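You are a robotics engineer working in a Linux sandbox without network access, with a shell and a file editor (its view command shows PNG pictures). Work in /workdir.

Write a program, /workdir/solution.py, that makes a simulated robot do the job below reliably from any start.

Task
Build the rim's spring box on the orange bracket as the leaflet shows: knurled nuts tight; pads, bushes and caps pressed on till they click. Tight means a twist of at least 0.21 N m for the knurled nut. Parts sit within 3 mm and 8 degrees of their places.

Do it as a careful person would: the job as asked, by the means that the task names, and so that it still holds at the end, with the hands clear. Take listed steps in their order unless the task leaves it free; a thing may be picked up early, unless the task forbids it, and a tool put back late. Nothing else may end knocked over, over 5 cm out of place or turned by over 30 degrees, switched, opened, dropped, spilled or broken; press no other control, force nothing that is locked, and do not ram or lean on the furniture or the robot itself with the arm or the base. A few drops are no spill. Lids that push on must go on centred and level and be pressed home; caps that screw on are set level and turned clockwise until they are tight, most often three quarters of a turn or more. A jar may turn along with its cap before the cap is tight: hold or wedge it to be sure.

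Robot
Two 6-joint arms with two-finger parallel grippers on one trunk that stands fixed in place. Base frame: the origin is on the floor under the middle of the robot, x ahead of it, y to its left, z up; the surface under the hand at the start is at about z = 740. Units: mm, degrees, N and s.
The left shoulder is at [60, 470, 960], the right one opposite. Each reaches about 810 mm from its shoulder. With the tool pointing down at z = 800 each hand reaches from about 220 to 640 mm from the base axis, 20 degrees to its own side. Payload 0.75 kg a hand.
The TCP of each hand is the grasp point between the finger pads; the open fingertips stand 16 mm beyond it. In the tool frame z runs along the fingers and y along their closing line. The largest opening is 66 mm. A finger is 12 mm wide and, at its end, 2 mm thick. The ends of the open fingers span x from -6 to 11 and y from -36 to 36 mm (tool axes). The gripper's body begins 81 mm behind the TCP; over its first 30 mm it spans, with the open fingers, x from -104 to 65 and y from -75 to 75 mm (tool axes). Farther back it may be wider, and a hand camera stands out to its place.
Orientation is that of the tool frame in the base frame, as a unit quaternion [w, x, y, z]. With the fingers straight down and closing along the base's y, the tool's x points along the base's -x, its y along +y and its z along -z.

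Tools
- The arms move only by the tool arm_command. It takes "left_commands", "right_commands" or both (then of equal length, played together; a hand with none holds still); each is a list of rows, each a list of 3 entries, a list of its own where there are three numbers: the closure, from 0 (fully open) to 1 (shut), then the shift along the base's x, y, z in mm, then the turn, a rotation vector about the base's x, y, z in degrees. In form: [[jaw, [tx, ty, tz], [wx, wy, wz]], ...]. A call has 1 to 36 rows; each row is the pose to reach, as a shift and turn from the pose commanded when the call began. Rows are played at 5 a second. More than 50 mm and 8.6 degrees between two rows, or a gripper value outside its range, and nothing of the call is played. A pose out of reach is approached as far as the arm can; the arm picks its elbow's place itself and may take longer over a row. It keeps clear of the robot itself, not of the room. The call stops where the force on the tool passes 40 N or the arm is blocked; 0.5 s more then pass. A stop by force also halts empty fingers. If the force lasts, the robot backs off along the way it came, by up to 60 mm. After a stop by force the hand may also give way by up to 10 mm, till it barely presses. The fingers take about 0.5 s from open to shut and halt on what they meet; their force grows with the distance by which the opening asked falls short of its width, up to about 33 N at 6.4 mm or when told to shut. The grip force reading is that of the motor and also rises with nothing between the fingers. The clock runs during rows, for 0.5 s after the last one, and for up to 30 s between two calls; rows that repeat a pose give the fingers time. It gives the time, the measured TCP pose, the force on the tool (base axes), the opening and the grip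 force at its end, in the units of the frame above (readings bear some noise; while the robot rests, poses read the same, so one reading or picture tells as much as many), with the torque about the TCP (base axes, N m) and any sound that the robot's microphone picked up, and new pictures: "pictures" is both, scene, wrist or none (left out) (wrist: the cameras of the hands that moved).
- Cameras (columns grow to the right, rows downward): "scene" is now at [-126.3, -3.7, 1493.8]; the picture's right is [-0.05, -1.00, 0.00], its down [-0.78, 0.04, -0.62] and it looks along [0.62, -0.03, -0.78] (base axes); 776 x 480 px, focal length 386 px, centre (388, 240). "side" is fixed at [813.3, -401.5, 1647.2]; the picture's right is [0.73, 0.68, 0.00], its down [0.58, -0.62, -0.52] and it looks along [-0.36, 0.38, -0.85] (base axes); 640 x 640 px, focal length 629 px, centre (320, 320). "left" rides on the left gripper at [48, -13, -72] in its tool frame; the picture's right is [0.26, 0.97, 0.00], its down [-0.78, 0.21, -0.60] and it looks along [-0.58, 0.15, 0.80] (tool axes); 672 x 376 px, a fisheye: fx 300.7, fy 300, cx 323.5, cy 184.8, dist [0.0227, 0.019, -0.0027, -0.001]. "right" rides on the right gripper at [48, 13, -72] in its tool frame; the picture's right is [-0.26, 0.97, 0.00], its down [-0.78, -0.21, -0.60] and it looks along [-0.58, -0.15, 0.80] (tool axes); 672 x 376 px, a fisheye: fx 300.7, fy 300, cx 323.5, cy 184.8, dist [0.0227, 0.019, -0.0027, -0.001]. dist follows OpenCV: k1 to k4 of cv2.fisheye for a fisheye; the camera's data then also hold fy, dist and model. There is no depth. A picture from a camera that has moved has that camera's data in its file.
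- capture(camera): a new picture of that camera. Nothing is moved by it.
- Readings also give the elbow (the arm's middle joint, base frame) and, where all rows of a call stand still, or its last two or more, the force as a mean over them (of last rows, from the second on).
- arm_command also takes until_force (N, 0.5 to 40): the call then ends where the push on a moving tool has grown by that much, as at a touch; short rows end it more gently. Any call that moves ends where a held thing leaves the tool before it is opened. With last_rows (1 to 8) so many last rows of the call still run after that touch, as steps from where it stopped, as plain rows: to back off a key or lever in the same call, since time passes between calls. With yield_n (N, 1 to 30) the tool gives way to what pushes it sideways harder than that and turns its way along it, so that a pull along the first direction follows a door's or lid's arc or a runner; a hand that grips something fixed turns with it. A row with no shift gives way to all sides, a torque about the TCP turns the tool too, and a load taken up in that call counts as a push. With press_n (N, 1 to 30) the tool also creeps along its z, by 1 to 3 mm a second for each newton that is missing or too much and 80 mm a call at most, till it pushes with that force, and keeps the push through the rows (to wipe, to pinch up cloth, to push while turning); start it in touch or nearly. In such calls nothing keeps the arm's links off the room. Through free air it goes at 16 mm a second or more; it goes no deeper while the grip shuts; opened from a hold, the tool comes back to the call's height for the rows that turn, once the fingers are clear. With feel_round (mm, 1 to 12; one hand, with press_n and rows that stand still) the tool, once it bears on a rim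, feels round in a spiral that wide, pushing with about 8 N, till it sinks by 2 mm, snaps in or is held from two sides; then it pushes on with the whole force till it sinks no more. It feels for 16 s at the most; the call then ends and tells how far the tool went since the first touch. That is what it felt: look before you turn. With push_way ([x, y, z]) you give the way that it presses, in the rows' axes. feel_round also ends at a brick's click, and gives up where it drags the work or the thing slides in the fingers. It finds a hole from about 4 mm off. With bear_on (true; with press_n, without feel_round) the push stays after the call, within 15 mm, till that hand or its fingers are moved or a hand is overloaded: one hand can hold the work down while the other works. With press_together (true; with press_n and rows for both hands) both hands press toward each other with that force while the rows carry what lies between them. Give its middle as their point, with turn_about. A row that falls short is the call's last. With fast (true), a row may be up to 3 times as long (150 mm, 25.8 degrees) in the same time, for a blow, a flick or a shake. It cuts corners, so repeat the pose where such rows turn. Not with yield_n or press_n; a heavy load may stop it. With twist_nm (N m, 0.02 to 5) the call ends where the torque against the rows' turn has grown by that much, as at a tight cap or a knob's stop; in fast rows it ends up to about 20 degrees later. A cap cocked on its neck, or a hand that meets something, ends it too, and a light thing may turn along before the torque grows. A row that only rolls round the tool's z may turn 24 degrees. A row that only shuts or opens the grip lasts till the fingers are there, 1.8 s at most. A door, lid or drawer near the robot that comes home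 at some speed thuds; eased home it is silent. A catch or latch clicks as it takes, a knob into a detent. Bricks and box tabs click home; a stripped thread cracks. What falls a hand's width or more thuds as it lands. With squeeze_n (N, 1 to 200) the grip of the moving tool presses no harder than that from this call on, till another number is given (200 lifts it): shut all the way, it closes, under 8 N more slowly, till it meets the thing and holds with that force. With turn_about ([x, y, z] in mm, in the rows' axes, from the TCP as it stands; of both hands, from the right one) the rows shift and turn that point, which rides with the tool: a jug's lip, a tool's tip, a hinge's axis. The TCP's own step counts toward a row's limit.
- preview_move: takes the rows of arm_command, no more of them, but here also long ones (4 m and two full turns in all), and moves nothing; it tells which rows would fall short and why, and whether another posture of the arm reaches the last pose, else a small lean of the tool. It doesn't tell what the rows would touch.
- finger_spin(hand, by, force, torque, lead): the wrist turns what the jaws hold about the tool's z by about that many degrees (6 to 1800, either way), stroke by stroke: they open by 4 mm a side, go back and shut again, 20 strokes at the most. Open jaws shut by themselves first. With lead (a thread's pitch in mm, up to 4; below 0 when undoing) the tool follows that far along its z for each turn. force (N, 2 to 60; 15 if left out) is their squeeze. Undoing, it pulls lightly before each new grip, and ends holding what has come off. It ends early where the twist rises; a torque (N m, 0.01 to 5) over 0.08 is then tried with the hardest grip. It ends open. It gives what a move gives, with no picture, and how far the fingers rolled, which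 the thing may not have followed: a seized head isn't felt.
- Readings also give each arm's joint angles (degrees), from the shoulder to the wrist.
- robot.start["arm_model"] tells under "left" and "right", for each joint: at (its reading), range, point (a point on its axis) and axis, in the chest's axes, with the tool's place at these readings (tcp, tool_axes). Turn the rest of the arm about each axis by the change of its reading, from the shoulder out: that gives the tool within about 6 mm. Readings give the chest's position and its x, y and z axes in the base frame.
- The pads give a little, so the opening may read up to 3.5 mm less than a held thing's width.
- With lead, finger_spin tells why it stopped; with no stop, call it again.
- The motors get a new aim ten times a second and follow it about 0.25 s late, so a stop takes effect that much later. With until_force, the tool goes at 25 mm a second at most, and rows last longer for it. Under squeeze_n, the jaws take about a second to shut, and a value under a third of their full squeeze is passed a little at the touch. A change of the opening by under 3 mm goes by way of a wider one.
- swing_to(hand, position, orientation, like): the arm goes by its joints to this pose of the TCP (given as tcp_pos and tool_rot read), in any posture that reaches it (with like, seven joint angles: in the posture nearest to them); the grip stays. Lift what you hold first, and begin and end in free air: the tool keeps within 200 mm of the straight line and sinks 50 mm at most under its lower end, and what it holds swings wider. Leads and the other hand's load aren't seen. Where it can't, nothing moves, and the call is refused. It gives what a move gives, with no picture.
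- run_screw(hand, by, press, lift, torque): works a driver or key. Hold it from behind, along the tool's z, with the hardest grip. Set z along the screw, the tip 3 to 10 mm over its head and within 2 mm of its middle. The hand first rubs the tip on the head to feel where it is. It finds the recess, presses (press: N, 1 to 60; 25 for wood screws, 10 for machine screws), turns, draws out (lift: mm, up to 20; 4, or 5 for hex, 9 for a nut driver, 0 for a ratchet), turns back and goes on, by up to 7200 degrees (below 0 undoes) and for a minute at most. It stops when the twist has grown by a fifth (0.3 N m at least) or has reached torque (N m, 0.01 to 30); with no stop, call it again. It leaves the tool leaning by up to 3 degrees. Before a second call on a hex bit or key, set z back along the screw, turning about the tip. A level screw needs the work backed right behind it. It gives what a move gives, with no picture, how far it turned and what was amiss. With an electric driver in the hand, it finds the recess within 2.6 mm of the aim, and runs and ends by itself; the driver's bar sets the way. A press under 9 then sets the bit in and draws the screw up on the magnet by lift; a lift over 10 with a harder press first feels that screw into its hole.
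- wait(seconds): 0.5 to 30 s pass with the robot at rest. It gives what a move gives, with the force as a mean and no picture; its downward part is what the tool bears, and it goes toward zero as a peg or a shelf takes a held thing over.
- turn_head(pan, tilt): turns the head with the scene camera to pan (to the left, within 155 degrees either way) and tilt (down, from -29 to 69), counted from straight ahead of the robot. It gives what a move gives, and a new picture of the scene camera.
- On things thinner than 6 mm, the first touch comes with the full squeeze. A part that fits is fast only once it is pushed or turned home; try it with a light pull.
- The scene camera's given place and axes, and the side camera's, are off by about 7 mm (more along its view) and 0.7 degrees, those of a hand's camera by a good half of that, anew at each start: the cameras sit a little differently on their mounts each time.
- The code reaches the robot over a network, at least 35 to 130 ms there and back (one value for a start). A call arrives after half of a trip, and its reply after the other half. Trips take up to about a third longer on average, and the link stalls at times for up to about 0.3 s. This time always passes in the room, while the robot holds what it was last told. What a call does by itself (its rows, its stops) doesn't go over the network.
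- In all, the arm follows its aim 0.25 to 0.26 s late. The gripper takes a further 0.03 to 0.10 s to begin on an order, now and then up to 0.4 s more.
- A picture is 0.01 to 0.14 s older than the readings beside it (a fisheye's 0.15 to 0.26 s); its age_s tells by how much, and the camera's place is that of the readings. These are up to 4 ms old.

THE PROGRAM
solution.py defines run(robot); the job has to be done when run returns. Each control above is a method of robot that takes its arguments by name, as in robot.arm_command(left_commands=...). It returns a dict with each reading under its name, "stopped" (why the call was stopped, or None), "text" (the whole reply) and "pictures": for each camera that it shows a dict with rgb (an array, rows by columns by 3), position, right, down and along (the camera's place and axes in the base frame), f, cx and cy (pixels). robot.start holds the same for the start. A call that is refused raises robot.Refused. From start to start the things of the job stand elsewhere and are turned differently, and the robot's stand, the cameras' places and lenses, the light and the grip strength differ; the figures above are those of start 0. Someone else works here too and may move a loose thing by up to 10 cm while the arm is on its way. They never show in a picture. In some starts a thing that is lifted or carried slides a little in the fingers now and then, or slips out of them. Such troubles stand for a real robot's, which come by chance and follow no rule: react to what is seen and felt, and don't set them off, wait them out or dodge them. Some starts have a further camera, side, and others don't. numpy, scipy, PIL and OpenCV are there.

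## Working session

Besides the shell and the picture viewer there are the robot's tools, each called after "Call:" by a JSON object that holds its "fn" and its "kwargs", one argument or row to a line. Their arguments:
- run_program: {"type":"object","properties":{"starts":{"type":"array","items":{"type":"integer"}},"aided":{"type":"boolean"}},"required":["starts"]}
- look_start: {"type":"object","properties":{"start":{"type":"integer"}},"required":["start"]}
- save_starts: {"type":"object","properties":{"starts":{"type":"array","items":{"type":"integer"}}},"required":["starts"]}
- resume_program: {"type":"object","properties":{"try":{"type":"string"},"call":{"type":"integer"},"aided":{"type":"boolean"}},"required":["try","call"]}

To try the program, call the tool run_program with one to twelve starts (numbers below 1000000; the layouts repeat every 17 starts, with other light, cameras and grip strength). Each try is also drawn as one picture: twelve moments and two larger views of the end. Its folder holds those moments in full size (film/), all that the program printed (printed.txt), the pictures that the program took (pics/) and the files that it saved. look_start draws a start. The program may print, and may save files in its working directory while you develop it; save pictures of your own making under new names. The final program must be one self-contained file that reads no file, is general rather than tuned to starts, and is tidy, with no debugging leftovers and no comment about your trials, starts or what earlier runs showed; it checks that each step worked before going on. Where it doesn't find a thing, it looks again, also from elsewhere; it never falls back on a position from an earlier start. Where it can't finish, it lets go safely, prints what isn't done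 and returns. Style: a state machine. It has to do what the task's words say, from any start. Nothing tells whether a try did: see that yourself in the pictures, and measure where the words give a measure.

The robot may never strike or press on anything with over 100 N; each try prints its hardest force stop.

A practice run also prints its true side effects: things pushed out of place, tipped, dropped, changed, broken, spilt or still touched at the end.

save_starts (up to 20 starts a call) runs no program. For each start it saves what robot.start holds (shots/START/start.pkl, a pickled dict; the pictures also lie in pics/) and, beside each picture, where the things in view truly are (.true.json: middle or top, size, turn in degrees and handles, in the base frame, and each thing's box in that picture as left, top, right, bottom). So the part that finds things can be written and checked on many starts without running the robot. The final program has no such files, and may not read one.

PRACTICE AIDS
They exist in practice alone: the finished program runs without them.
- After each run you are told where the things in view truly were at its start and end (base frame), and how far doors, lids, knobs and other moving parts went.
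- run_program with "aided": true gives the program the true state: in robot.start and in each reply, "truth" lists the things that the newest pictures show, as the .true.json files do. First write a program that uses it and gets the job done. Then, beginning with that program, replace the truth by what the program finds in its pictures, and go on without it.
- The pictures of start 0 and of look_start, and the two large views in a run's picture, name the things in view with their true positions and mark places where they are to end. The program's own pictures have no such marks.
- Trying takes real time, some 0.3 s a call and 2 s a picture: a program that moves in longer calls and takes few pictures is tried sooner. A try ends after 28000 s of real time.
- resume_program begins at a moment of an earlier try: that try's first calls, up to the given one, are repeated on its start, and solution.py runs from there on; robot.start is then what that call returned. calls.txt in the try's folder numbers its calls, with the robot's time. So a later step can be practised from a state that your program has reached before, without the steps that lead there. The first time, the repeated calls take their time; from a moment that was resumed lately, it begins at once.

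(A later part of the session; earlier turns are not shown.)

```bash
cd /workdir; cat src/h_steps.py
```

```text
from g_job import *  #dev

# ----------------------------------------------------------------------------
# The leaflet's steps
# ----------------------------------------------------------------------------

# Where the bracket is worked on (x, y, heading): within the left hand's upright reach, then within both hands'.
LEFT_SPOT = (300.0, 43.0, 0.0)
WORK_SPOT = (312.0, -13.0, 0.0)
PIN_SEAT = frame((HINGE[0], -66.0, 31.3), TO_LEFT)
# The twist to be read at a tight nut: what is asked for, with room for the wrist's own friction.
TIGHT_NM = 0.35


class Step:
    """A part that is let down over a stud.

    seat is its place on the bracket, and leeway by how much it may seem to stand off it. The hand
    aims at entry, which may be some mm short of the seat. rise is how far along its axis the part
    stands from entry as it enters, with the point nose mm from its origin. Where the part hides
    the bracket, the open hand first has a look from the rehearsal pose.
    """

    spot, short, nose, rehearsal, leeway = WORK_SPOT, 0.0, 0.0, None, 3.0

    def __init__(self, name, side, seat, rise=None):
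        self.name, self.side, self.seat, self.entry = name, side, seat, seat @ frame(self.short * UP)
        self.rise = STUD_TOP - self.entry[2, 3] if rise is None else rise
        self.span = (-3, self.rise + self.short)

    def prepare(self, job, hand, part):
        """What has to be done before the part is taken."""
        job.other(hand).park()
        if self.rehearsal is not None:
            job.rehearse(hand, self.rehearsal)

    def lift(self, job, hand):
        hand.move(shifted(hand.pose, 30 * UP), pace=6)

    def steady(self, job):
        """What the other hand has to do while the part is fitted."""

    def fix(self, job, hand, seat):
        """Bring the part, which has entered, to its seat, and let go of it."""
        job.slide(hand, seat, -2)
        job.let_go(hand, seat)

    def secure(self, job, hand, part):
        """What is left to do once the part has been let go."""

    def needs_taking(self, job, off):
        """Whether a part that stands so far off its seat has to be taken in the fingers again."""
        return off > self.leeway


class RockerStep(Step):
    def lift(self, job, hand):
        job.tow(hand)


class SnapStep(Step):
    """A part that is pressed on till it clicks."""

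    def __init__(self, name, side, seat, rise, spot=WORK_SPOT):
        super().__init__(name, side, seat, rise)
        self.spot = spot

    def fix(self, job, hand, seat):
        if not job.link.clicked:
            job.slide(hand, seat, -2)
        for _ in range(9):
            if job.link.clicked or job.push(hand, seat, self.rise, 5) > 30:
                break
        if not job.link.clicked:
            raise Trouble(f'the {self.name} does not click')
        job.let_go(hand, seat)

    def needs_taking(self, job, off):
        return not job.link.clicked


class LooseStep(Step):
    """A part that is let go just short of its seat, and is got home without being taken again."""

    def fix(self, job, hand, seat):
        job.slide(hand, seat, 0)
        job.let_go(hand, self.seat)

    def needs_taking(self, job, off):
        return False

    def over_stud(self, job, hand, height, roll, point=TIP):
        """The upright tool's pose with a point of it on the stud's axis, rolled from facing outward."""
        bearing = job.world.bearing(hand, 'bracket')
        roll += outward(hand.side, carry(bearing.place, self.seat[:3, 3])) - heading(bearing.place)
        return bearing.read(tool_at((*self.seat[:2, 3], height), pointing(roll), point))


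class StackStep(LooseStep):
    """A part of the spring's stack, which is shaken down by pinching if it stands high."""

    short, pinches = 5.0, 0

    def pinch(self, job, hand):
        """Pinch the spring crosswise, with the keeper if that is on, so that each drops into the part below."""
        self.pinches += 1
        hand.opening = 42
        for roll in ((-90, 0) if self.pinches % 2 else (45, -45)):
            tool = self.over_stud(job, hand, 65, roll)
            hand.move(shifted(tool, 14 * UP), tool, pace=6)
            hand.settle(tool, 1.2, 1.5)
            hand.jaws(0, rows=5, squeeze_n=30)
            log('pinch gap', hand.gap, job.world.bearing(hand, 'bracket').local(hand.pose)[:3, 3])  #dev
            hand.jaws(42, squeeze_n=200)
        hand.rise(8)

    def secure(self, job, hand, part):
        if part.pose[2, 3] > self.seat[2, 3] + self.leeway:
            self.pinch(job, hand)


class SpringStep(StackStep):
    short = 0.0

    def fix(self, job, hand, seat):
        """The spring has much play on its stud, so it is lined up once more over the rim of its cup."""
        for _ in range(2):
            job.slide(hand, seat, CUP_RIM + 10)
            job.line_up(hand, seat, CUP_RIM, 0.0)
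            hand.dip(job.off_seat(hand, seat)[2, 3] - 1, hand.load.pose[:3, 3])
            log('NEST dip', job.off_seat(hand, seat)[:3, 3], hand.reading('force'))  #dev
            if job.off_seat(hand, seat)[2, 3] < CUP_RIM - 2:
                break
        job.let_go(hand, self.seat, room=12)


class KeeperStep(StackStep):
    short, leeway = 4.0, 2.4

    def secure(self, job, hand, part):
        self.pinch(job, hand)


class NutStep(LooseStep):
    short, leeway = 9.0, 5.0

    def grip(self, job, hand):
        """Roll the open hand back and shut it on the nut."""
        job.look(hand, 'bracket', 8)
        hand.roll(-155)
        bearing, point = job.world.bearing(hand, 'bracket'), TIP_ON_AXIS + (1.6, 0, 0)
        level = pointing(heading(bearing.local(hand.pose)) + 180)
        hand.settle(bearing.read(tool_at(self.seat[:3, 3] + 4.5 * UP, level, point)), 1.1, 2.5, point)
        hand.jaws(0, rows=5, squeeze_n=200)
        log('nut gap', hand.gap, carry(bearing.local(hand.pose), point))  #dev
        if hand.gap < 22:
            raise Missing('the nut is not on its stud')

    def run_down(self, job, hand):
        """Turn the nut down its thread, stroke by stroke, till it stops; it is then still held."""
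        hand.rise()
        hand.opening = 44
        hand.true_up()
        hand.travel(self.over_stud(job, hand, STUD_TOP + 12, 0, TIP_ON_AXIS))
        for stroke in range(14):
            self.grip(job, hand)
            for _ in range(3 * (stroke < 2)):
                if hand.push(-UP, 4) > 5:
                    break
            if hand.roll(115, 10, twist_nm=0.17):
                return
            if stroke < 2:
                hand.relax()
            hand.jaws(44)
        raise Trouble('the nut does not come to its seat')

    def tighten(self, hand):
        """Turn on by small steps till the twist is enough, and let go; gives whether it is."""
        torques, end = [0.0], min(hand.command[5] + 75, 170)
        while hand.command[5] < end and torques[-1] < TIGHT_NM:
            hand.roll(hand.command[5] + (4.0 if torques[-1] < 0.2 else 2.0))
            torques.append(-hand.pose[:3, 2] @ hand.reading('torque'))
        log('TORQUE', np.round(torques, 2).tolist(), truth('nut'))  #dev
        hand.jaws(44)
        return np.mean(torques[-2:]) > 0.85 * TIGHT_NM

    def secure(self, job, hand, part):
        for _ in range(4):
            self.run_down(job, hand)
            if self.tighten(hand):
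                return
        raise Trouble('the nut does not get tight')


class PinPusher:
    """The right hand, as it pushes the pin's head against its lug with its fingertips."""

    opening = 7.0

    def __init__(self, job):
        self.job, self.hand, self.pin = job, job.hands['right'], job.world.part('pin')
        self.bearing = job.world.bearing(self.hand, 'bracket')

    def behind(self, off):
        """The tool's pose with the fingertips so far along the pin's axis from the seated head."""
        return tool_at(carry(PIN_SEAT, (0, 1.5, off)), pointing(90, 25), TIP_CORNER)

    def tips(self):
        """Where the fingertips are, from the middle of the seated head."""
        return carry(inv(PIN_SEAT) @ self.bearing.local(self.hand.pose), TIP_CORNER)

    def come_behind(self):
        off = (inv(PIN_SEAT) @ self.pin.pose)[2, 3]
        self.job.rehearse(self.hand, shifted(self.behind(off - 15), 18 * UP))
        seen = self.job.inspect(self.hand, self.pin, PIN_SEAT, (-90, 3))
        start = self.bearing.read(self.behind(min(off if seen is None else seen, 0) - 12))
        self.hand.move(shifted(start, 20 * UP))
        self.hand.jaws(self.opening)
        self.hand.move(start, pace=5, learn=0.7)
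        self.hand.settle(start, 1.5, 2.0, TIP_CORNER)

    def push_home(self):
        """Push till the head stops, and stay there."""
        for _ in range(3):
            if self.hand.gap > self.opening + 3 or length(self.tips()) > 20:
                self.come_behind()
            self.job.look(self.hand, 'bracket', 8)
            while self.tips()[2] < -1.2 and length(self.tips()[:2]) < 8:
                before = self.tips()[2]
                self.hand.move(self.bearing.read(self.behind(min(before + 18, 1.0))), pace=4, learn=0)
                self.job.look(self.hand, 'bracket', 8)
                log('push pin', self.tips(), self.hand.reading('force'), truth('pin'))  #dev
                if self.tips()[2] - before < min(-0.4 * before, 6):
                    break
            if abs(self.tips()[2]) < 3 and length(self.tips()[:2]) < 8:
                self.pin.pose = PIN_SEAT
                return
            self.leave()
        raise Trouble('the pin does not go home')

    def leave(self):
        self.hand.relax()
        self.hand.move(self.hand.pose @ frame((6, 0, -22)), pace=6)
        self.hand.jaws(FULL_OPENING)


class PinStep(LooseStep):
    """The pin goes in by its shank as far as the fingers can follow, and is pushed the rest of the way."""

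    nose, rehearsal, leeway = 135.5, tool_at((-50, -135, 45), pointing(90, 10)), 3.5

    def __init__(self):
        super().__init__('pin', 'right', PIN_SEAT, -52)
        self.entry, self.span = frame((HINGE[0], -137.5, HINGE[2]), TO_LEFT), (-90, 3)

    def fix(self, job, hand, seat):
        job.slide(hand, seat, 0)
        job.view(hand, 4, 2)
        job.let_go(hand, seat @ frame(job.off_seat(hand, seat)[2, 3] * UP))
        hand.rise(25)

    def secure(self, job, hand, part):
        pusher = PinPusher(job)
        pusher.push_home()
        pusher.leave()


class PinCapStep(SnapStep):
    """The right hand passes the cap over by way of the table, and backs the pin while the left one presses."""

    rehearsal, leeway = tool_at((-50, 90, 45), pointing(-90, 28)), 4.0

    def __init__(self):
        super().__init__('pin cap', 'left', frame((HINGE[0], 59.0, 31.0), TO_LEFT), 9)
        self.entry = shifted(self.seat, 0.9 * UP)

    def prepare(self, job, hand, part):
        world, right = job.world, job.other(hand)
        if part.site == 'rack' and not part.strayed:
            hand.park()
            job.get_bearing(right, 'rack', part.pose[:3, 3])
            hold, part.pose, _ = choose_hold(world, right, part, CAP_END_HOLDS)
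            job.pick(right, part, hold)
            right.rise(20)
            job.lay_down(right, [world.seen_from('table', 'bracket') @ frame((135, -10, 9), rot(z=30) @ TO_LEFT)])
        self.steady(job)
        job.rehearse(hand, self.rehearsal)

    def steady(self, job):
        PinPusher(job).push_home()

    def secure(self, job, hand, part):
        hand.rise(25)
        self.steady(job)
        PinPusher(job).leave()


def leaflet():
    def on(places, height):
        return [frame((x, y, height)) for x, y in places]

    return ([SnapStep('bush', 'left', seat, 4, LEFT_SPOT) for seat in on(CORNER_HOLES, 0)]
            + [SnapStep('pad', 'left', seat, 8, LEFT_SPOT) for seat in on(PEGS, 4)]
            + [RockerStep('rocker', 'left', frame(ROCKER_SEAT * UP)), PinStep(), PinCapStep()]
            + [Step('cup', 'left', seat) for seat in on(STUDS, 24.5)]
            + [SpringStep('spring', 'right', seat) for seat in on(STUDS, 28.5)]
            + [KeeperStep('keeper', 'right', seat) for seat in on(STUDS, 68.5)]
            + [StackStep('washer', 'right', seat) for seat in on(STUDS, 81.5)]
            + [NutStep('nut', 'right', seat) for seat in on(STUDS, 83.5)]
            + [SnapStep('thread cap', 'right', seat, 12) for seat in on(STUDS, 96.0)])
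```

```bash
cd /workdir; cat src/i_machine.py; cat src/head.txt
```

```text
from h_steps import *  #dev
import traceback, time  #dev

# ----------------------------------------------------------------------------
# The state machine
# ----------------------------------------------------------------------------

State = Enum('State', 'START SURVEY NEXT BRING FETCH REGRASP FIT FIX SECURE CHECK RECOVER SEARCH FINISH DONE')
MOST_SETBACKS = 9


class Attempt:
    """How the present step has gone so far."""

    def __init__(self):
        self.part = None
        self.seat = None            # the entry, turned to suit the hand, once the part has been brought there
        self.last_place = None
        self.maybe_seated = self.on_seat = self.searched = False
        self.setbacks = self.drags = self.checks = 0


class Assembly:
    """Works through the leaflet. Each state is a method that gives the next state."""

    def __init__(self, robot):
        self.job = Job(robot)
        self.world = self.job.world
        self.steps = leaflet()
        self.now = Attempt()
        self.spots = {}
        self.calibrated = False
        self.doubtful = []

    @property
    def step(self):
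        return self.steps[0]

    @property
    def hand(self):
        return self.job.hands[self.step.side]

    def run(self, state=State.START):
        trouble = None
        while state is not State.DONE:
            log('====', state.name, self.steps[0].name if self.steps else '')  #dev
            try:
                state = getattr(self, state.name.lower())()
            except (Trouble, ValueError, LookupError, cv2.error) as error:
                log('TROUBLE', error if isinstance(error, Trouble) else traceback.format_exc())  #dev
                trouble = error
                self.now.setbacks += 1
                self.now.maybe_seated &= not (state is State.SECURE and isinstance(error, Missing))
                given_up = self.now.setbacks > MOST_SETBACKS or not self.steps
                state = State.DONE if state is State.FINISH else State.FINISH if given_up else State.RECOVER
        if self.doubtful:
            print('Fitted, but not seen to be home:', ', '.join(self.doubtful))
        if self.steps:
            print(f'Not done, since {trouble}:', ', '.join(step.name for step in self.steps))
        log('END cpu', round(time.process_time()))  #dev

    def start(self):
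        for hand in self.job.hands.values():
            hand.opening = FULL_OPENING
            hand.park()
        for hand in self.job.hands.values():
            hand.calibrate()
        self.calibrated = True
        return State.SURVEY

    def survey(self):
        self.job.survey()
        return State.NEXT

    def next(self):
        """See that the bracket stands where the step is done, and choose the part."""
        ckpt(self, 19 - len(self.steps))  #dev
        if not self.steps:
            return State.FINISH

        spot = self.spots.setdefault(self.step.spot, free_spot(self.world, self.step.spot))

        def astray(place):
            miss = place[:2, 3] - spot[:2]
            if not self.world.part('rocker').fitted:
                return length(miss) > 10 or abs(heading(place)) > 5
            return length(miss) > 25 or miss @ unit(spot[:2] - SHOULDERS['right'][:2]) > 15 or abs(heading(place)) > 10

        if self.now.drags < 4:
            if any(map(astray, self.job.bracket_places())):
                return State.SURVEY
            if astray(self.world.places['bracket']):
                return State.BRING
        self.now.part = self.now.part or self.world.part(self.step.name)
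        return State.FETCH if self.now.part.site else State.SEARCH

    def bring(self):
        self.now.drags += 1
        for hand in self.job.hands.values():
            hand.park()
        self.job.drag(self.spots[self.step.spot])
        return State.SURVEY

    def fetch(self):
        job, step, now, hand, part = self.job, self.step, self.now, self.hand, self.now.part
        now.seat, now.maybe_seated = None, now.on_seat
        step.prepare(job, hand, part)
        job.get_bearing(hand, part.site, carry(part.pose @ part.kind.holds[0][0], TIP))
        hold, pose, cost = choose_hold(self.world, hand, part, part.kind.holds, step.entry, step.rise)
        log('hold', part.name, 'tool', rotvec((pose @ hold)[:3, :3] @ pointing(0).T), round(cost, 0))  #dev
        if cost > (BEARABLE_COST if part.strayed else 2 * BEARABLE_COST):
            return State.REGRASP
        part.pose = pose
        job.pick(hand, part, hold)
        if now.on_seat:
            now.seat = frame(step.seat[:3, 3], pose[:3, :3])
            return State.FIX
        step.lift(job, hand)
        return State.FIT

    def regrasp(self):
        """Lay a part that cannot be taken to its seat as it lies in a handier place or attitude."""
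        job, step, part = self.job, self.step, self.now.part
        self.now.setbacks += 1
        for hand in job.hands.values():
            job.come_clear(hand)
            hand.park()
        if not part.kind.is_round or self.now.setbacks > MOST_SETBACKS:
            raise Trouble(f'the {part.name} is out of reach')

        def onward(pose):
            return choose_hold(self.world, self.hand, Part(part.name, 'table', pose), part.kind.holds, step.entry, step.rise)[2]

        hand, hold, berth, last_hold = plan_regrasp(self.world, list(job.hands.values()), part, onward)
        part.pose = best_approach(self.world, hand, part.site, part, part.pose, hold)[0]
        job.pick(hand, part, hold)
        hand.rise(30)
        job.lay_down(hand, [berth], last_hold)
        self.now.last_place = berth[:3, 3]
        return State.SEARCH

    def fit(self):
        job, step, now = self.job, self.step, self.now
        step.steady(job)
        job.link.clicked, now.maybe_seated = False, True
        now.seat = job.carry_to(self.hand, step.entry, step.rise)
        job.engage(self.hand, now.seat, step.rise, step.nose)
        return State.FIX

    def fix(self):
        self.step.fix(self.job, self.hand, self.now.seat)
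        self.now.on_seat = True
        return State.SECURE

    def secure(self):
        self.step.secure(self.job, self.hand, self.now.part)
        return State.CHECK

    def check(self):
        """Look whether the part sits on its seat, and go on to the next step if it does."""
        step, now = self.step, self.now
        now.checks += 1
        self.hand.rise()
        off = self.job.inspect(self.hand, now.part, step.seat, (-6, 6))
        if off is None and not now.searched:
            raise Missing(f'the {step.name} is not on its seat')
        if off is None or off * np.sign(step.rise) > step.leeway:
            log('CHECK DOUBTS', step.name, off)  #dev
            if off is not None and now.checks < 4:
                return self.mend(off)
            self.doubtful.append(step.name)
        now.part.site, now.part.pose, now.part.fitted = 'bracket', step.seat, True
        self.job.link.clicked = False
        self.steps.pop(0)
        self.now = Attempt()
        return State.NEXT

    def mend(self, off):
        """The state in which a part that stands so far off its seat is dealt with."""
        part, self.now.on_seat = self.now.part, True
        part.site, part.pose = 'bracket', self.step.seat @ frame(off * UP)
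        return State.FETCH if self.step.needs_taking(self.job, off) else State.SECURE

    def recover(self):
        """After a setback: try again with a part that is still held, else get the hands clear and search."""
        job, step, now, part = self.job, self.step, self.now, self.now.part
        ckpt(self, f'trouble{job.link.calls}')  #dev
        for hand in job.hands.values():
            keep('trouble_' + hand.side, hand.photograph(), []) if not hand.parked else 0  #dev
            hand.relax()
            if hand.load:
                now.last_place = hand.pose[:3, 3] * [1, 1, 0]
                if not hand.holding:
                    part.site = hand.load = None
                elif job.link.clicked and now.seat is not None:
                    return State.FIX
                else:
                    if now.seat is not None:
                        job.withdraw(hand, now.seat, step.rise)
                    now.on_seat = False
                    if hand is self.hand and (now.setbacks % 2 or not part.kind.is_round):
                        return State.FIT
                    job.lay_down(hand, berths(self.world, part))
                    now.maybe_seated = False
        if part and part.site:
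            now.last_place = self.world.on_table(part.site, part.pose, part)
        for hand in job.hands.values():
            job.come_clear(hand)
        return State.SEARCH if part else State.SURVEY if self.calibrated else State.START

    def search(self):
        """Find the step's part again: on its seat, if it has been there, or wherever it has got to."""
        job, step, now, hand, part = self.job, self.step, self.now, self.hand, self.now.part
        if part.site not in (None, 'rocker') and not (now.maybe_seated or part.strayed) and job.still_there(part):
            return State.NEXT
        was_on_seat, now.on_seat, part.site = now.on_seat, False, None
        if now.maybe_seated:
            hand.opening = FULL_OPENING
            job.other(hand).park()
            hand.travel(job.viewpoint(hand, 'bracket', step.seat[:3, 3], 85))
            now.maybe_seated = now.setbacks < 6
            off = job.inspect(hand, part, step.seat, step.span)
            if off is not None:
                now.maybe_seated = True
                return self.mend(off)
        if part.name == 'rocker':
            part.site, part.pose = 'rocker', frame()
            return State.SURVEY
        if job.hunt(part, now.last_place):
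            return State.NEXT
        if not was_on_seat:
            raise Missing(f'the {part.name} is nowhere to be seen')
        now.searched = now.maybe_seated = True
        job.get_bearing(hand, 'bracket', step.seat[:3, 3])
        return self.mend(0.0)

    def finish(self):
        """Put down what is still held, and bring the hands clear."""
        for hand in self.job.hands.values():
            hand.relax()
            if hand.holding:
                if self.now.seat is not None:
                    self.job.withdraw(hand, self.now.seat, self.step.rise)
                self.job.lay_down(hand, berths(self.world, hand.load))
            hand.load = None
            self.job.come_clear(hand)
            hand.park()
        keep('end', self.world.head_picture(0, 48), [])  #dev
        return State.DONE


def run(robot):
    Assembly(robot).run()
"""Builds the rim's spring box on the orange bracket, in the leaflet's order.

The head finds the bracket, the rocker, the trays and the rack. The bracket is slid to where both
hands reach it. Each part is then found, taken, lined up and fitted under the eye of the hand's
camera, by fitting the kit's shapes to the edges in the picture, and is checked before the next one.
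A part that is moved or slips is searched for and taken again. Assembly is the state machine.
"""
```

```bash
cd /workdir; cat src/a_geometry.py src/c_kit.py
```

```text
import re
from enum import Enum
from functools import lru_cache

import cv2
import numpy as np
from scipy.linalg import block_diag
from scipy.spatial import ConvexHull
from scipy.spatial.transform import Rotation
import sys; sys.path.insert(0, '/workdir/dev')  #dev
from hooks import log, keep, LINK, TRUTH, ckpt, restore, said, truth  #dev

# ----------------------------------------------------------------------------
# Frames (4 x 4 matrices, mm and degrees)
# ----------------------------------------------------------------------------

UP = np.array([0.0, 0.0, 1.0])


def rot(x=0.0, y=0.0, z=0.0):
    """Rotation matrix of a rotation vector."""
    return Rotation.from_rotvec([x, y, z], degrees=True).as_matrix()


def rotvec(R):
    return Rotation.from_matrix(R).as_rotvec(degrees=True)


def frame(p=(0, 0, 0), R=None):
    T = np.eye(4)
    T[:3, 3] = p
    if R is not None:
        T[:3, :3] = R
    return T


def inv(T):
    return frame(-T[:3, :3].T @ T[:3, 3], T[:3, :3].T)


def carry(T, points):
    """Points given in frame T, expressed in its parent."""
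    return np.asarray(points, float) @ T[:3, :3].T + T[:3, 3]


def shifted(T, d):
    """T moved along its parent's axes."""
    return frame(T[:3, 3] + d, T[:3, :3])


def twist(v):
    """Frame of a shift v[:3] and a turn v[3:]."""
    return frame(v[:3], rot(*v[3:]))


def untwist(T):
    return np.r_[T[:3, 3], rotvec(T[:3, :3])]


def offset_of(goal, T):
    """The shift and turn, in the parent's axes, that take T to goal."""
    return np.r_[goal[:3, 3] - T[:3, 3], rotvec(goal[:3, :3] @ T[:3, :3].T)]


def between(a, b, share):
    step = offset_of(b, a) * share
    return frame(a[:3, 3] + step[:3], rot(*step[3:]) @ a[:3, :3])


def heading(T):
    return np.degrees(np.arctan2(T[1, 0], T[0, 0]))


def wrap(angle):
    return (angle + 180.0) % 360.0 - 180.0


def unit(v):
    v = np.asarray(v, float)
    return v / np.maximum(np.linalg.norm(v, axis=-1, keepdims=True), 1e-9)


def length(v):
    return float(np.linalg.norm(v))


# ----------------------------------------------------------------------------
# Solids. outline() gives rows of: point, tangent, outward direction, is-silhouette
# ----------------------------------------------------------------------------

def outline_rows(points, tangent, outward, silhouette):
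    n = len(points)
    return np.c_[points, np.broadcast_to(tangent, (n, 3)), np.broadcast_to(outward, (n, 3)),
                 np.broadcast_to(silhouette, n)]


def spaced(size, step):
    """Fractions that divide a length evenly, its ends left out."""
    n = max(1, int(size / step))
    return (np.arange(n) + 0.5) / n


class Hull:
    """Convex solid round some points."""

    def __init__(self, paint, points):
        self.paint = paint
        self.pose = np.eye(4)
        self.corners = points = np.asarray(points, float)
        hull = ConvexHull(points)
        self.planes = np.unique(hull.equations.round(6), axis=0)
        self.edges = []
        for i, others in enumerate(hull.neighbors):
            for j in others[others > i]:
                n1, n2 = hull.equations[i, :3], hull.equations[j, :3]
                if n1 @ n2 < 0.999:
                    a, b = points[np.intersect1d(hull.simplices[i], hull.simplices[j])]
                    self.edges.append((a, b, n1, n2))

    def entry(self, eye, rays):
        slope = rays @ self.planes[:, :3].T
        slope[np.abs(slope) < 1e-9] = 1e-9
        t = -(self.planes[:, :3] @ eye + self.planes[:, 3]) / slope
        near = np.where(slope < 0, t, -np.inf).max(1)
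        far = np.where(slope > 0, t, np.inf).min(1)
        return np.where((near < far) & (near > 0), near, np.inf)

    def distance(self, points):
        return (points @ self.planes[:, :3].T + self.planes[:, 3]).max(-1)

    def outline(self, eye, step):
        rows = [np.zeros((0, 10))]
        for a, b, n1, n2 in self.edges:
            front1, front2 = n1 @ (eye - a) > 0, n2 @ (eye - a) > 0
            if front1 or front2:
                points = a + np.outer(spaced(length(b - a), step), b - a)
                rows.append(outline_rows(points, unit(b - a), unit(n1 + n2), front1 != front2))
        return np.vstack(rows)


class Round:
    """Cylinder along the z of its pose, from z0 to z1; one can look into its top within mouth."""

    def __init__(self, paint, radius, z0, z1, pose=None, mouth=0.0, bevel=0.0):
        self.paint, self.radius, self.z0, self.z1 = paint, radius, z0, z1
        self.mouth, self.bevel = mouth, bevel
        self.pose = np.eye(4) if pose is None else pose
        self.corners = np.vstack([self.rim(radius) * radius + z * UP for z in (z0, z1)])

    def entry(self, eye, rays):
        a = np.maximum((rays[:, :2] ** 2).sum(1), 1e-12)
        b = rays[:, :2] @ eye[:2]
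        square = b * b - a * (eye[:2] @ eye[:2] - self.radius ** 2)
        root = np.sqrt(np.maximum(square, 0))
        slope = np.where(np.abs(rays[:, 2]) < 1e-9, 1e-9, rays[:, 2])
        t0, t1 = (self.z0 - eye[2]) / slope, (self.z1 - eye[2]) / slope
        near = np.maximum((-b - root) / a, np.minimum(t0, t1))
        far = np.minimum((-b + root) / a, np.maximum(t0, t1))
        beside_mouth = np.linalg.norm(eye[:2] + near[:, None] * rays[:, :2], axis=1) >= self.mouth
        return np.where((square > 0) & (near < far) & (near > 0) & beside_mouth, near, np.inf)

    def distance(self, points):
        return np.maximum(np.linalg.norm(points[..., :2], axis=-1) - self.radius,
                          np.maximum(self.z0 - points[..., 2], points[..., 2] - self.z1))

    def rim(self, step):
        angle = 2 * np.pi * spaced(max(2 * np.pi * self.radius, 16 * step), step)
        return np.c_[np.cos(angle), np.sin(angle), 0 * angle]

    def outline(self, eye, step):
        radial = self.rim(step)
        side_seen = radial @ eye > self.radius
        rows = []
        for z, way in ((self.z0, -1), (self.z1, 1)):
            face_seen = way * (eye[2] - z) > 0
            corner = unit(radial + way * UP)
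            grazing = unit(abs(eye[2] - z) * radial + np.outer(np.abs(radial @ eye - self.radius), way * UP))
            normal = np.where((side_seen != face_seen)[:, None], grazing, corner)
            points = radial * self.radius + z * UP + self.bevel * (normal - np.sqrt(2) * corner)
            ring = outline_rows(points, np.cross(UP, radial), corner, side_seen != face_seen)
            rows.append(ring[side_seen | face_seen])
        distance = length(eye[:2])
        if distance > self.radius:
            heights = self.z0 + (self.z1 - self.z0) * spaced(self.z1 - self.z0, step)
            for way in (-1, 1):
                angle = np.arctan2(eye[1], eye[0]) + way * np.arccos(self.radius / distance)
                out = np.array([np.cos(angle), np.sin(angle), 0])
                rows.append(outline_rows(out * self.radius + np.outer(heights, UP), UP, out, True))
        return np.vstack(rows)


class Hole(Round):
    """Mouth of a hole in a face that looks along the z of its pose."""

    def __init__(self, paint, radius, z, pose=None):
        super().__init__(paint, radius, z, z, pose)

    def entry(self, eye, rays):
        return np.full(len(rays), np.inf)

    def distance(self, points):
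        return np.full(points.shape[:-1], np.inf)

    def outline(self, eye, step):
        radial = self.rim(step)
        rows = outline_rows(radial * self.radius + self.z0 * UP, np.cross(UP, radial), -radial,
                            radial @ eye > self.radius)
        return rows if eye[2] > self.z0 else rows[:0]


def box(paint, xs, ys, zs):
    return Hull(paint, [(x, y, z) for x in xs for y in ys for z in zs])


def placed(solids, T):
    """Copies of solids, moved by T."""
    copies = []
    for solid in solids:
        twin = object.__new__(type(solid))
        twin.__dict__.update(solid.__dict__, pose=T @ solid.pose)
        copies.append(twin)
    return copies


def first_hit(solids, eye, rays):
    """Distance to the first solid along each ray, and that solid's index."""
    depth = []
    for solid in solids:
        back = inv(solid.pose)
        depth.append(solid.entry(carry(back, eye), rays @ back[:3, :3].T))
    return np.min(depth, 0), np.argmin(depth, 0)


def corners_of(solids):
    return np.vstack([carry(solid.pose, solid.corners) for solid in solids])


def bounds_of(solid):
    corners = carry(solid.pose, solid.corners)
    return corners.min(0), corners.max(0)


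def clearance(solids, points):
    """Least distance from the solids to each set of points (the last but one axis)."""
    return np.min([s.distance(carry(inv(s.pose), points)).min(-1) for s in solids], 0)
from b_vision import *  #dev

# ----------------------------------------------------------------------------
# The robot's shape
# ----------------------------------------------------------------------------

TABLE_Z = 740.0
SHOULDERS = {'left': np.array([60.0, 470.0, 960.0]), 'right': np.array([60.0, -470.0, 960.0])}
ARM_LENGTH = 606.0
HAND_LENGTH = 199.7
FULL_OPENING = 66.0
TIP = np.array([4.3, 0.0, 16.0])
TIP_ON_AXIS = np.array([0.0, 0.0, 16.0])
TIP_CORNER = np.array([-0.7, 0.0, 16.0])
ROOM = [box('table', (170, 1200), (-900, 900), (TABLE_Z - 50, TABLE_Z)),
        box('table', (-200, 192), (-700, 700), (TABLE_Z, TABLE_Z + 84))]
HAND_BULK = box('finger', (-120, 90), (-100, 100), (-300, 40))


def finger_corners(gap):
    """Corners of each finger's wedge and of its root, in the tool's frame."""
    wedge = ([(x, out, 16) for x in (-0.7, 9.3) for out in (0, 1.7)]
             + [(x, out, -32) for x in (-18, 18.8) for out in (0, 18)])
    root = [(x, out, z) for x in (-20, 20) for out, z in ((0, -32), (26, -32), (38, -44), (38, -70), (0, -70))]
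    return [np.array([(x, side * (gap / 2 + 0.1 + 0.1 * (16 - z) + out), z) for x, out, z in piece])
            for piece in (wedge, root) for side in (1, -1)]


def fingers(gap):
    """The two wedges, then the two roots."""
    return [Hull('finger', corners) for corners in finger_corners(gap)]


@lru_cache
def gripper_points(side, gap):
    """Points all over the gripper, to check what it would touch."""
    def lattice(*spans):
        axes = [np.linspace(a, b, 2 + int((b - a) / 9)) for a, b in spans]
        return np.stack(np.meshgrid(*axes), -1).reshape(-1, 3)

    lens = -14 if side == 'left' else 14
    points = [lattice((-30, 30), (-75, 75), (-81, -81)), lattice((-104, -30), (-23, 23), (-81, -81)),
              lattice((38, 66), (lens - 13, lens + 13), (-80, -67))]
    for corners in finger_corners(gap):
        first, second = np.triu_indices(len(corners), 1)
        points += [corners] + [corners[first] * t + corners[second] * (1 - t) for t in (0.25, 0.5, 0.75)]
    return np.vstack(points)


def pointing(roll, lean=0.0):
    """Tool axes: fingers down, leaning the way that the camera looks, then turned about the vertical."""
    return rot(z=roll) @ rot(y=180 - lean)


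def tool_at(place, R, point=TIP):
    """The tool's pose that has one of its points, by default the middle of the fingertips, at a place."""
    return frame(np.asarray(place, float) - R @ point, R)


def stretch(side, T):
    """Distance from the shoulder to the wrist."""
    return length(T[:3, 3] - HAND_LENGTH * T[:3, 2] - SHOULDERS[side])


def outward(side, point):
    """Heading from the shoulder to a point."""
    away = np.asarray(point)[:2] - SHOULDERS[side][:2]
    return np.degrees(np.arctan2(away[1], away[0]))


# ----------------------------------------------------------------------------
# The kit's shapes. Each thing's frame has x away from the robot, y to the left and z up,
# with its origin under its middle; the rocker shares the bracket's x and y.
# ----------------------------------------------------------------------------

STUD_TOP = 108.0
STUDS = [(22.0, 28.0), (22.0, -28.0)]
PEGS = [(58.0, 30.0), (58.0, -30.0)]
CORNER_HOLES = [(45.0, 74.0), (45.0, -74.0)]
HINGE = np.array([-50.0, 0.0, 31.6])
ROCKER_SEAT = 20.0
CUP_RIM = 5.5
FIN = np.array([-14.7, 0.0, 12.0])
TO_LEFT, TO_RIGHT = rot(x=-90), rot(x=90)
LABEL = box('white', (-63.5, -37), (-89, -57), (0, 4))


def bracket_solids():
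    solids = [box('orange', (-78, 78), (-92, 92), (0, 4)), box('orange', (-53.2, -47.2), (-50, 50), (4, 20))]
    for side, way in ((1, TO_LEFT), (-1, TO_RIGHT)):
        solids += [box('orange', (-70, -30.2), (50 * side, 54 * side), (4, 47.2)),
                   Hole('orange', 5.7, 54, frame(HINGE, way)), Hole('orange', 5.7, -50, frame(HINGE, way))]
    solids += [Hole('orange', 7.1, 4, frame((x, y, 0))) for x, y in CORNER_HOLES]
    solids += [Round('steel', 4.8, 6, STUD_TOP - 0.8, frame((x, y, 0))) for x, y in STUDS]
    return solids + [Round('steel', 3.4, 4, 11.6, frame((x, y, 0))) for x, y in PEGS]


def rocker_solids():
    axis = HINGE - ROCKER_SEAT * UP
    return ([box('orange', (-59.5, 70), (-48, 48), (0, 4)), box('orange', (-16.7, -12.7), (-30, 30), (4, 28)),
             Round('orange', 9, -48, 48, frame(axis, TO_LEFT))]
            + [Hole('orange', 6, 48, frame(axis, way)) for way in (TO_LEFT, TO_RIGHT)]
            + [Hole('orange', 5.8, 4, frame((x, y, 0))) for x, y in STUDS])


SITE_SHAPES = {
    'bracket': bracket_solids(),
    'rocker': [],
    'table': [],
    'right tray': [box('wood', (-76.7, 76.7), (-104, 104), (0, 12)), box('wood', (-5, 4), (2, 99), (12, 20))],
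    'left tray': [box('wood', (-51.7, 51.7), (-104, 104), (0, 12))],
    'rack': [box('wood', (-20, 20), (-86, 146), (0, 12)), box('wood', (-12, 12), (113, 127), (12, 24.5))]
            + [box('wood', (-13, 13), (y - 4, y + 4), (12, 27)) for y in (-29.5, 40.3)],
}


class Kind:
    """A sort of part: its shape, its places on a tray, and the ways to hold it.

    Round parts lie along their own z. A hold is the tool's pose in the part's frame, and comes
    with a cost; width is what the fingers close on. A twin looks the same from both ends, and
    face is what shows of a part that sits on a stud.
    """

    def __init__(self, solids, width, holds, tray, slots, twin=False, face=None):
        self.solids, self.width, self.holds = solids, width, holds
        self.tray, self.slots, self.twin, self.face = tray, slots, twin, face or solids
        self.paint = solids[0].paint
        self.is_round = isinstance(solids[0], Round)
        self.turns = np.array([frame(R=rot(z=turn)) for turn in range(0, 360 if self.is_round else 1, 6)])
        corners = corners_of(solids)
        self.radius, self.height = np.linalg.norm(corners[:, :2], axis=1).max(), corners[:, 2].max()

    def rests(self, step):
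        """The ways that it can come to rest over the origin of a level face: standing, then lying."""
        long, flat = self.height > 6 * self.radius, self.height < self.radius / 2
        standing = [frame(), frame(self.height * UP, rot(x=180))][:0 if long else 1 if self.twin else 2]
        lying = frame((0, 0, self.radius - 2 * long), rot(y=90 + 1.8 * long)) @ frame(-self.height / 2 * UP)
        turns = range(90, 270 if self.twin else 450, step)
        return standing + [frame(R=rot(z=turn)) @ lying for turn in turns if not flat]

    def tumbling_holds(self):
        """Holds round its middle from every side, 15 degrees apart."""
        return [tool_at(self.height / 2 * UP, pointing(0, lean), TIP - 3.5 * UP) for lean in range(0, 360, 15)]


def from_above(height, cost=0.0):
    """Holds of a standing part, with the fingertips so high over its lower end."""
    return [(tool_at((0, 0, height), pointing(0, lean)), cost + 0.1 * lean) for lean in range(0, 41, 5)]


def upright(x, ys, z=12.0):
    return [frame((x, y, z)) for y in ys]


def chamfered(paint, radius, height, drop):
    """A cylinder whose top edge is cut off."""
    return [Round(paint, radius, 0, height - drop), Round(paint, radius - 2, height - 0.1, height)]


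def bore(paint, radius):
    """The mouth of a hole in a part's lower end."""
    return Hole(paint, radius, 0, frame(R=rot(x=180)))


FIN_HOLDS = [(tool_at(FIN, rot(y=-cant) @ pointing(-90), TIP_ON_AXIS), 1.8 * cant)
             for cant in range(0, 31, 2)]
PIN_SHANK_HOLDS = [(tool_at((5, 0, 60), rot(y=90 - lean)), 0.1 * lean) for lean in (0, 10, 20)]
CAP_END_HOLDS = [(tool_at((0, -1, 8.5), rot(x=90 + askew)), 0.6 * abs(askew))
                 for askew in (0, 6, -6, 12, -12, 18, -18, 24, -24)]
CAP_SIDE_HOLDS = [(tool_at((-4, 0, 11), rot(y=-90 - 28)), 0)]

KINDS = {
    'bush': Kind([Round('white', 6.8, 0, 4), Round('white', 12, 4, 14, bevel=1.0),
                  Hole('white', 4.8, 14), bore('white', 4.8)],
                 24, from_above(8), 'left tray', upright(-26, (-75, -25))),
    'pad': Kind(chamfered('black', 11, 16, 3) + [bore('black', 3.8)],
                22, from_above(8), 'left tray', upright(-26, (25, 75))),
    'rocker': Kind(rocker_solids(), 4, FIN_HOLDS, 'rocker', [frame()]),
    'pin': Kind([Round('steel', 9, 0, 10.5, bevel=0.8), Round('steel', 5, 10.5, 135.5, bevel=1.2)],
                10, PIN_SHANK_HOLDS, 'rack', [frame((0, -68, 30), TO_LEFT)]),
    'pin cap': Kind(chamfered('blue', 9, 17, 2) + [bore('blue', 5.4)],
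                    18, CAP_SIDE_HOLDS, 'rack', [frame((0, 111.5, 30), TO_LEFT)]),
    'cup': Kind([Round('black', 16, 0, 9.7, mouth=14), Hole('black', 14.2, 9.7),
                 Hole('black', 6, 2.5), bore('black', 6)],
                32, from_above(3), 'left tray', upright(26, (-25, 25))),
    'spring': Kind([Round('black', 12.4, 0, 41.5)],
                   25, from_above(20), 'right tray', upright(53.3, (75, 25)), twin=True),
    'keeper': Kind([Round('brass', 8, 0, 5), Round('brass', 13.5, 5, 13, bevel=2.0),
                    Hole('brass', 5.3, 13), bore('brass', 5.3)],
                   28, from_above(5), 'right tray', upright(53.3, (-25, -75)),
                   face=[Round('olive', 13.8, 11, 13, bevel=1.0), Hole('olive', 5.3, 13)]),
    'washer': Kind([Round('steel', 11.8, 0, 2), Hole('steel', 5.3, 2)],
                   24, from_above(-2.5) + from_above(0.5, 45)[:4], 'right tray', upright(-0.5, (75, 25), 20.0), twin=True),
    'nut': Kind([Round('steel', 13.8, 0, 12, bevel=0.6), Hole('steel', 5.2, 12), bore('steel', 5.2)],
                28, from_above(4), 'right tray', upright(-0.5, (-25, -75)), twin=True,
                face=[Round('steel', 13.6, 10.5, 12), Hole('steel', 5.2, 12)]),
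    'thread cap': Kind(chamfered('red', 8, 15, 2) + [bore('red', 5.0)],
                       16, from_above(5), 'right tray', upright(-52.3, (25, -25))),
}
```

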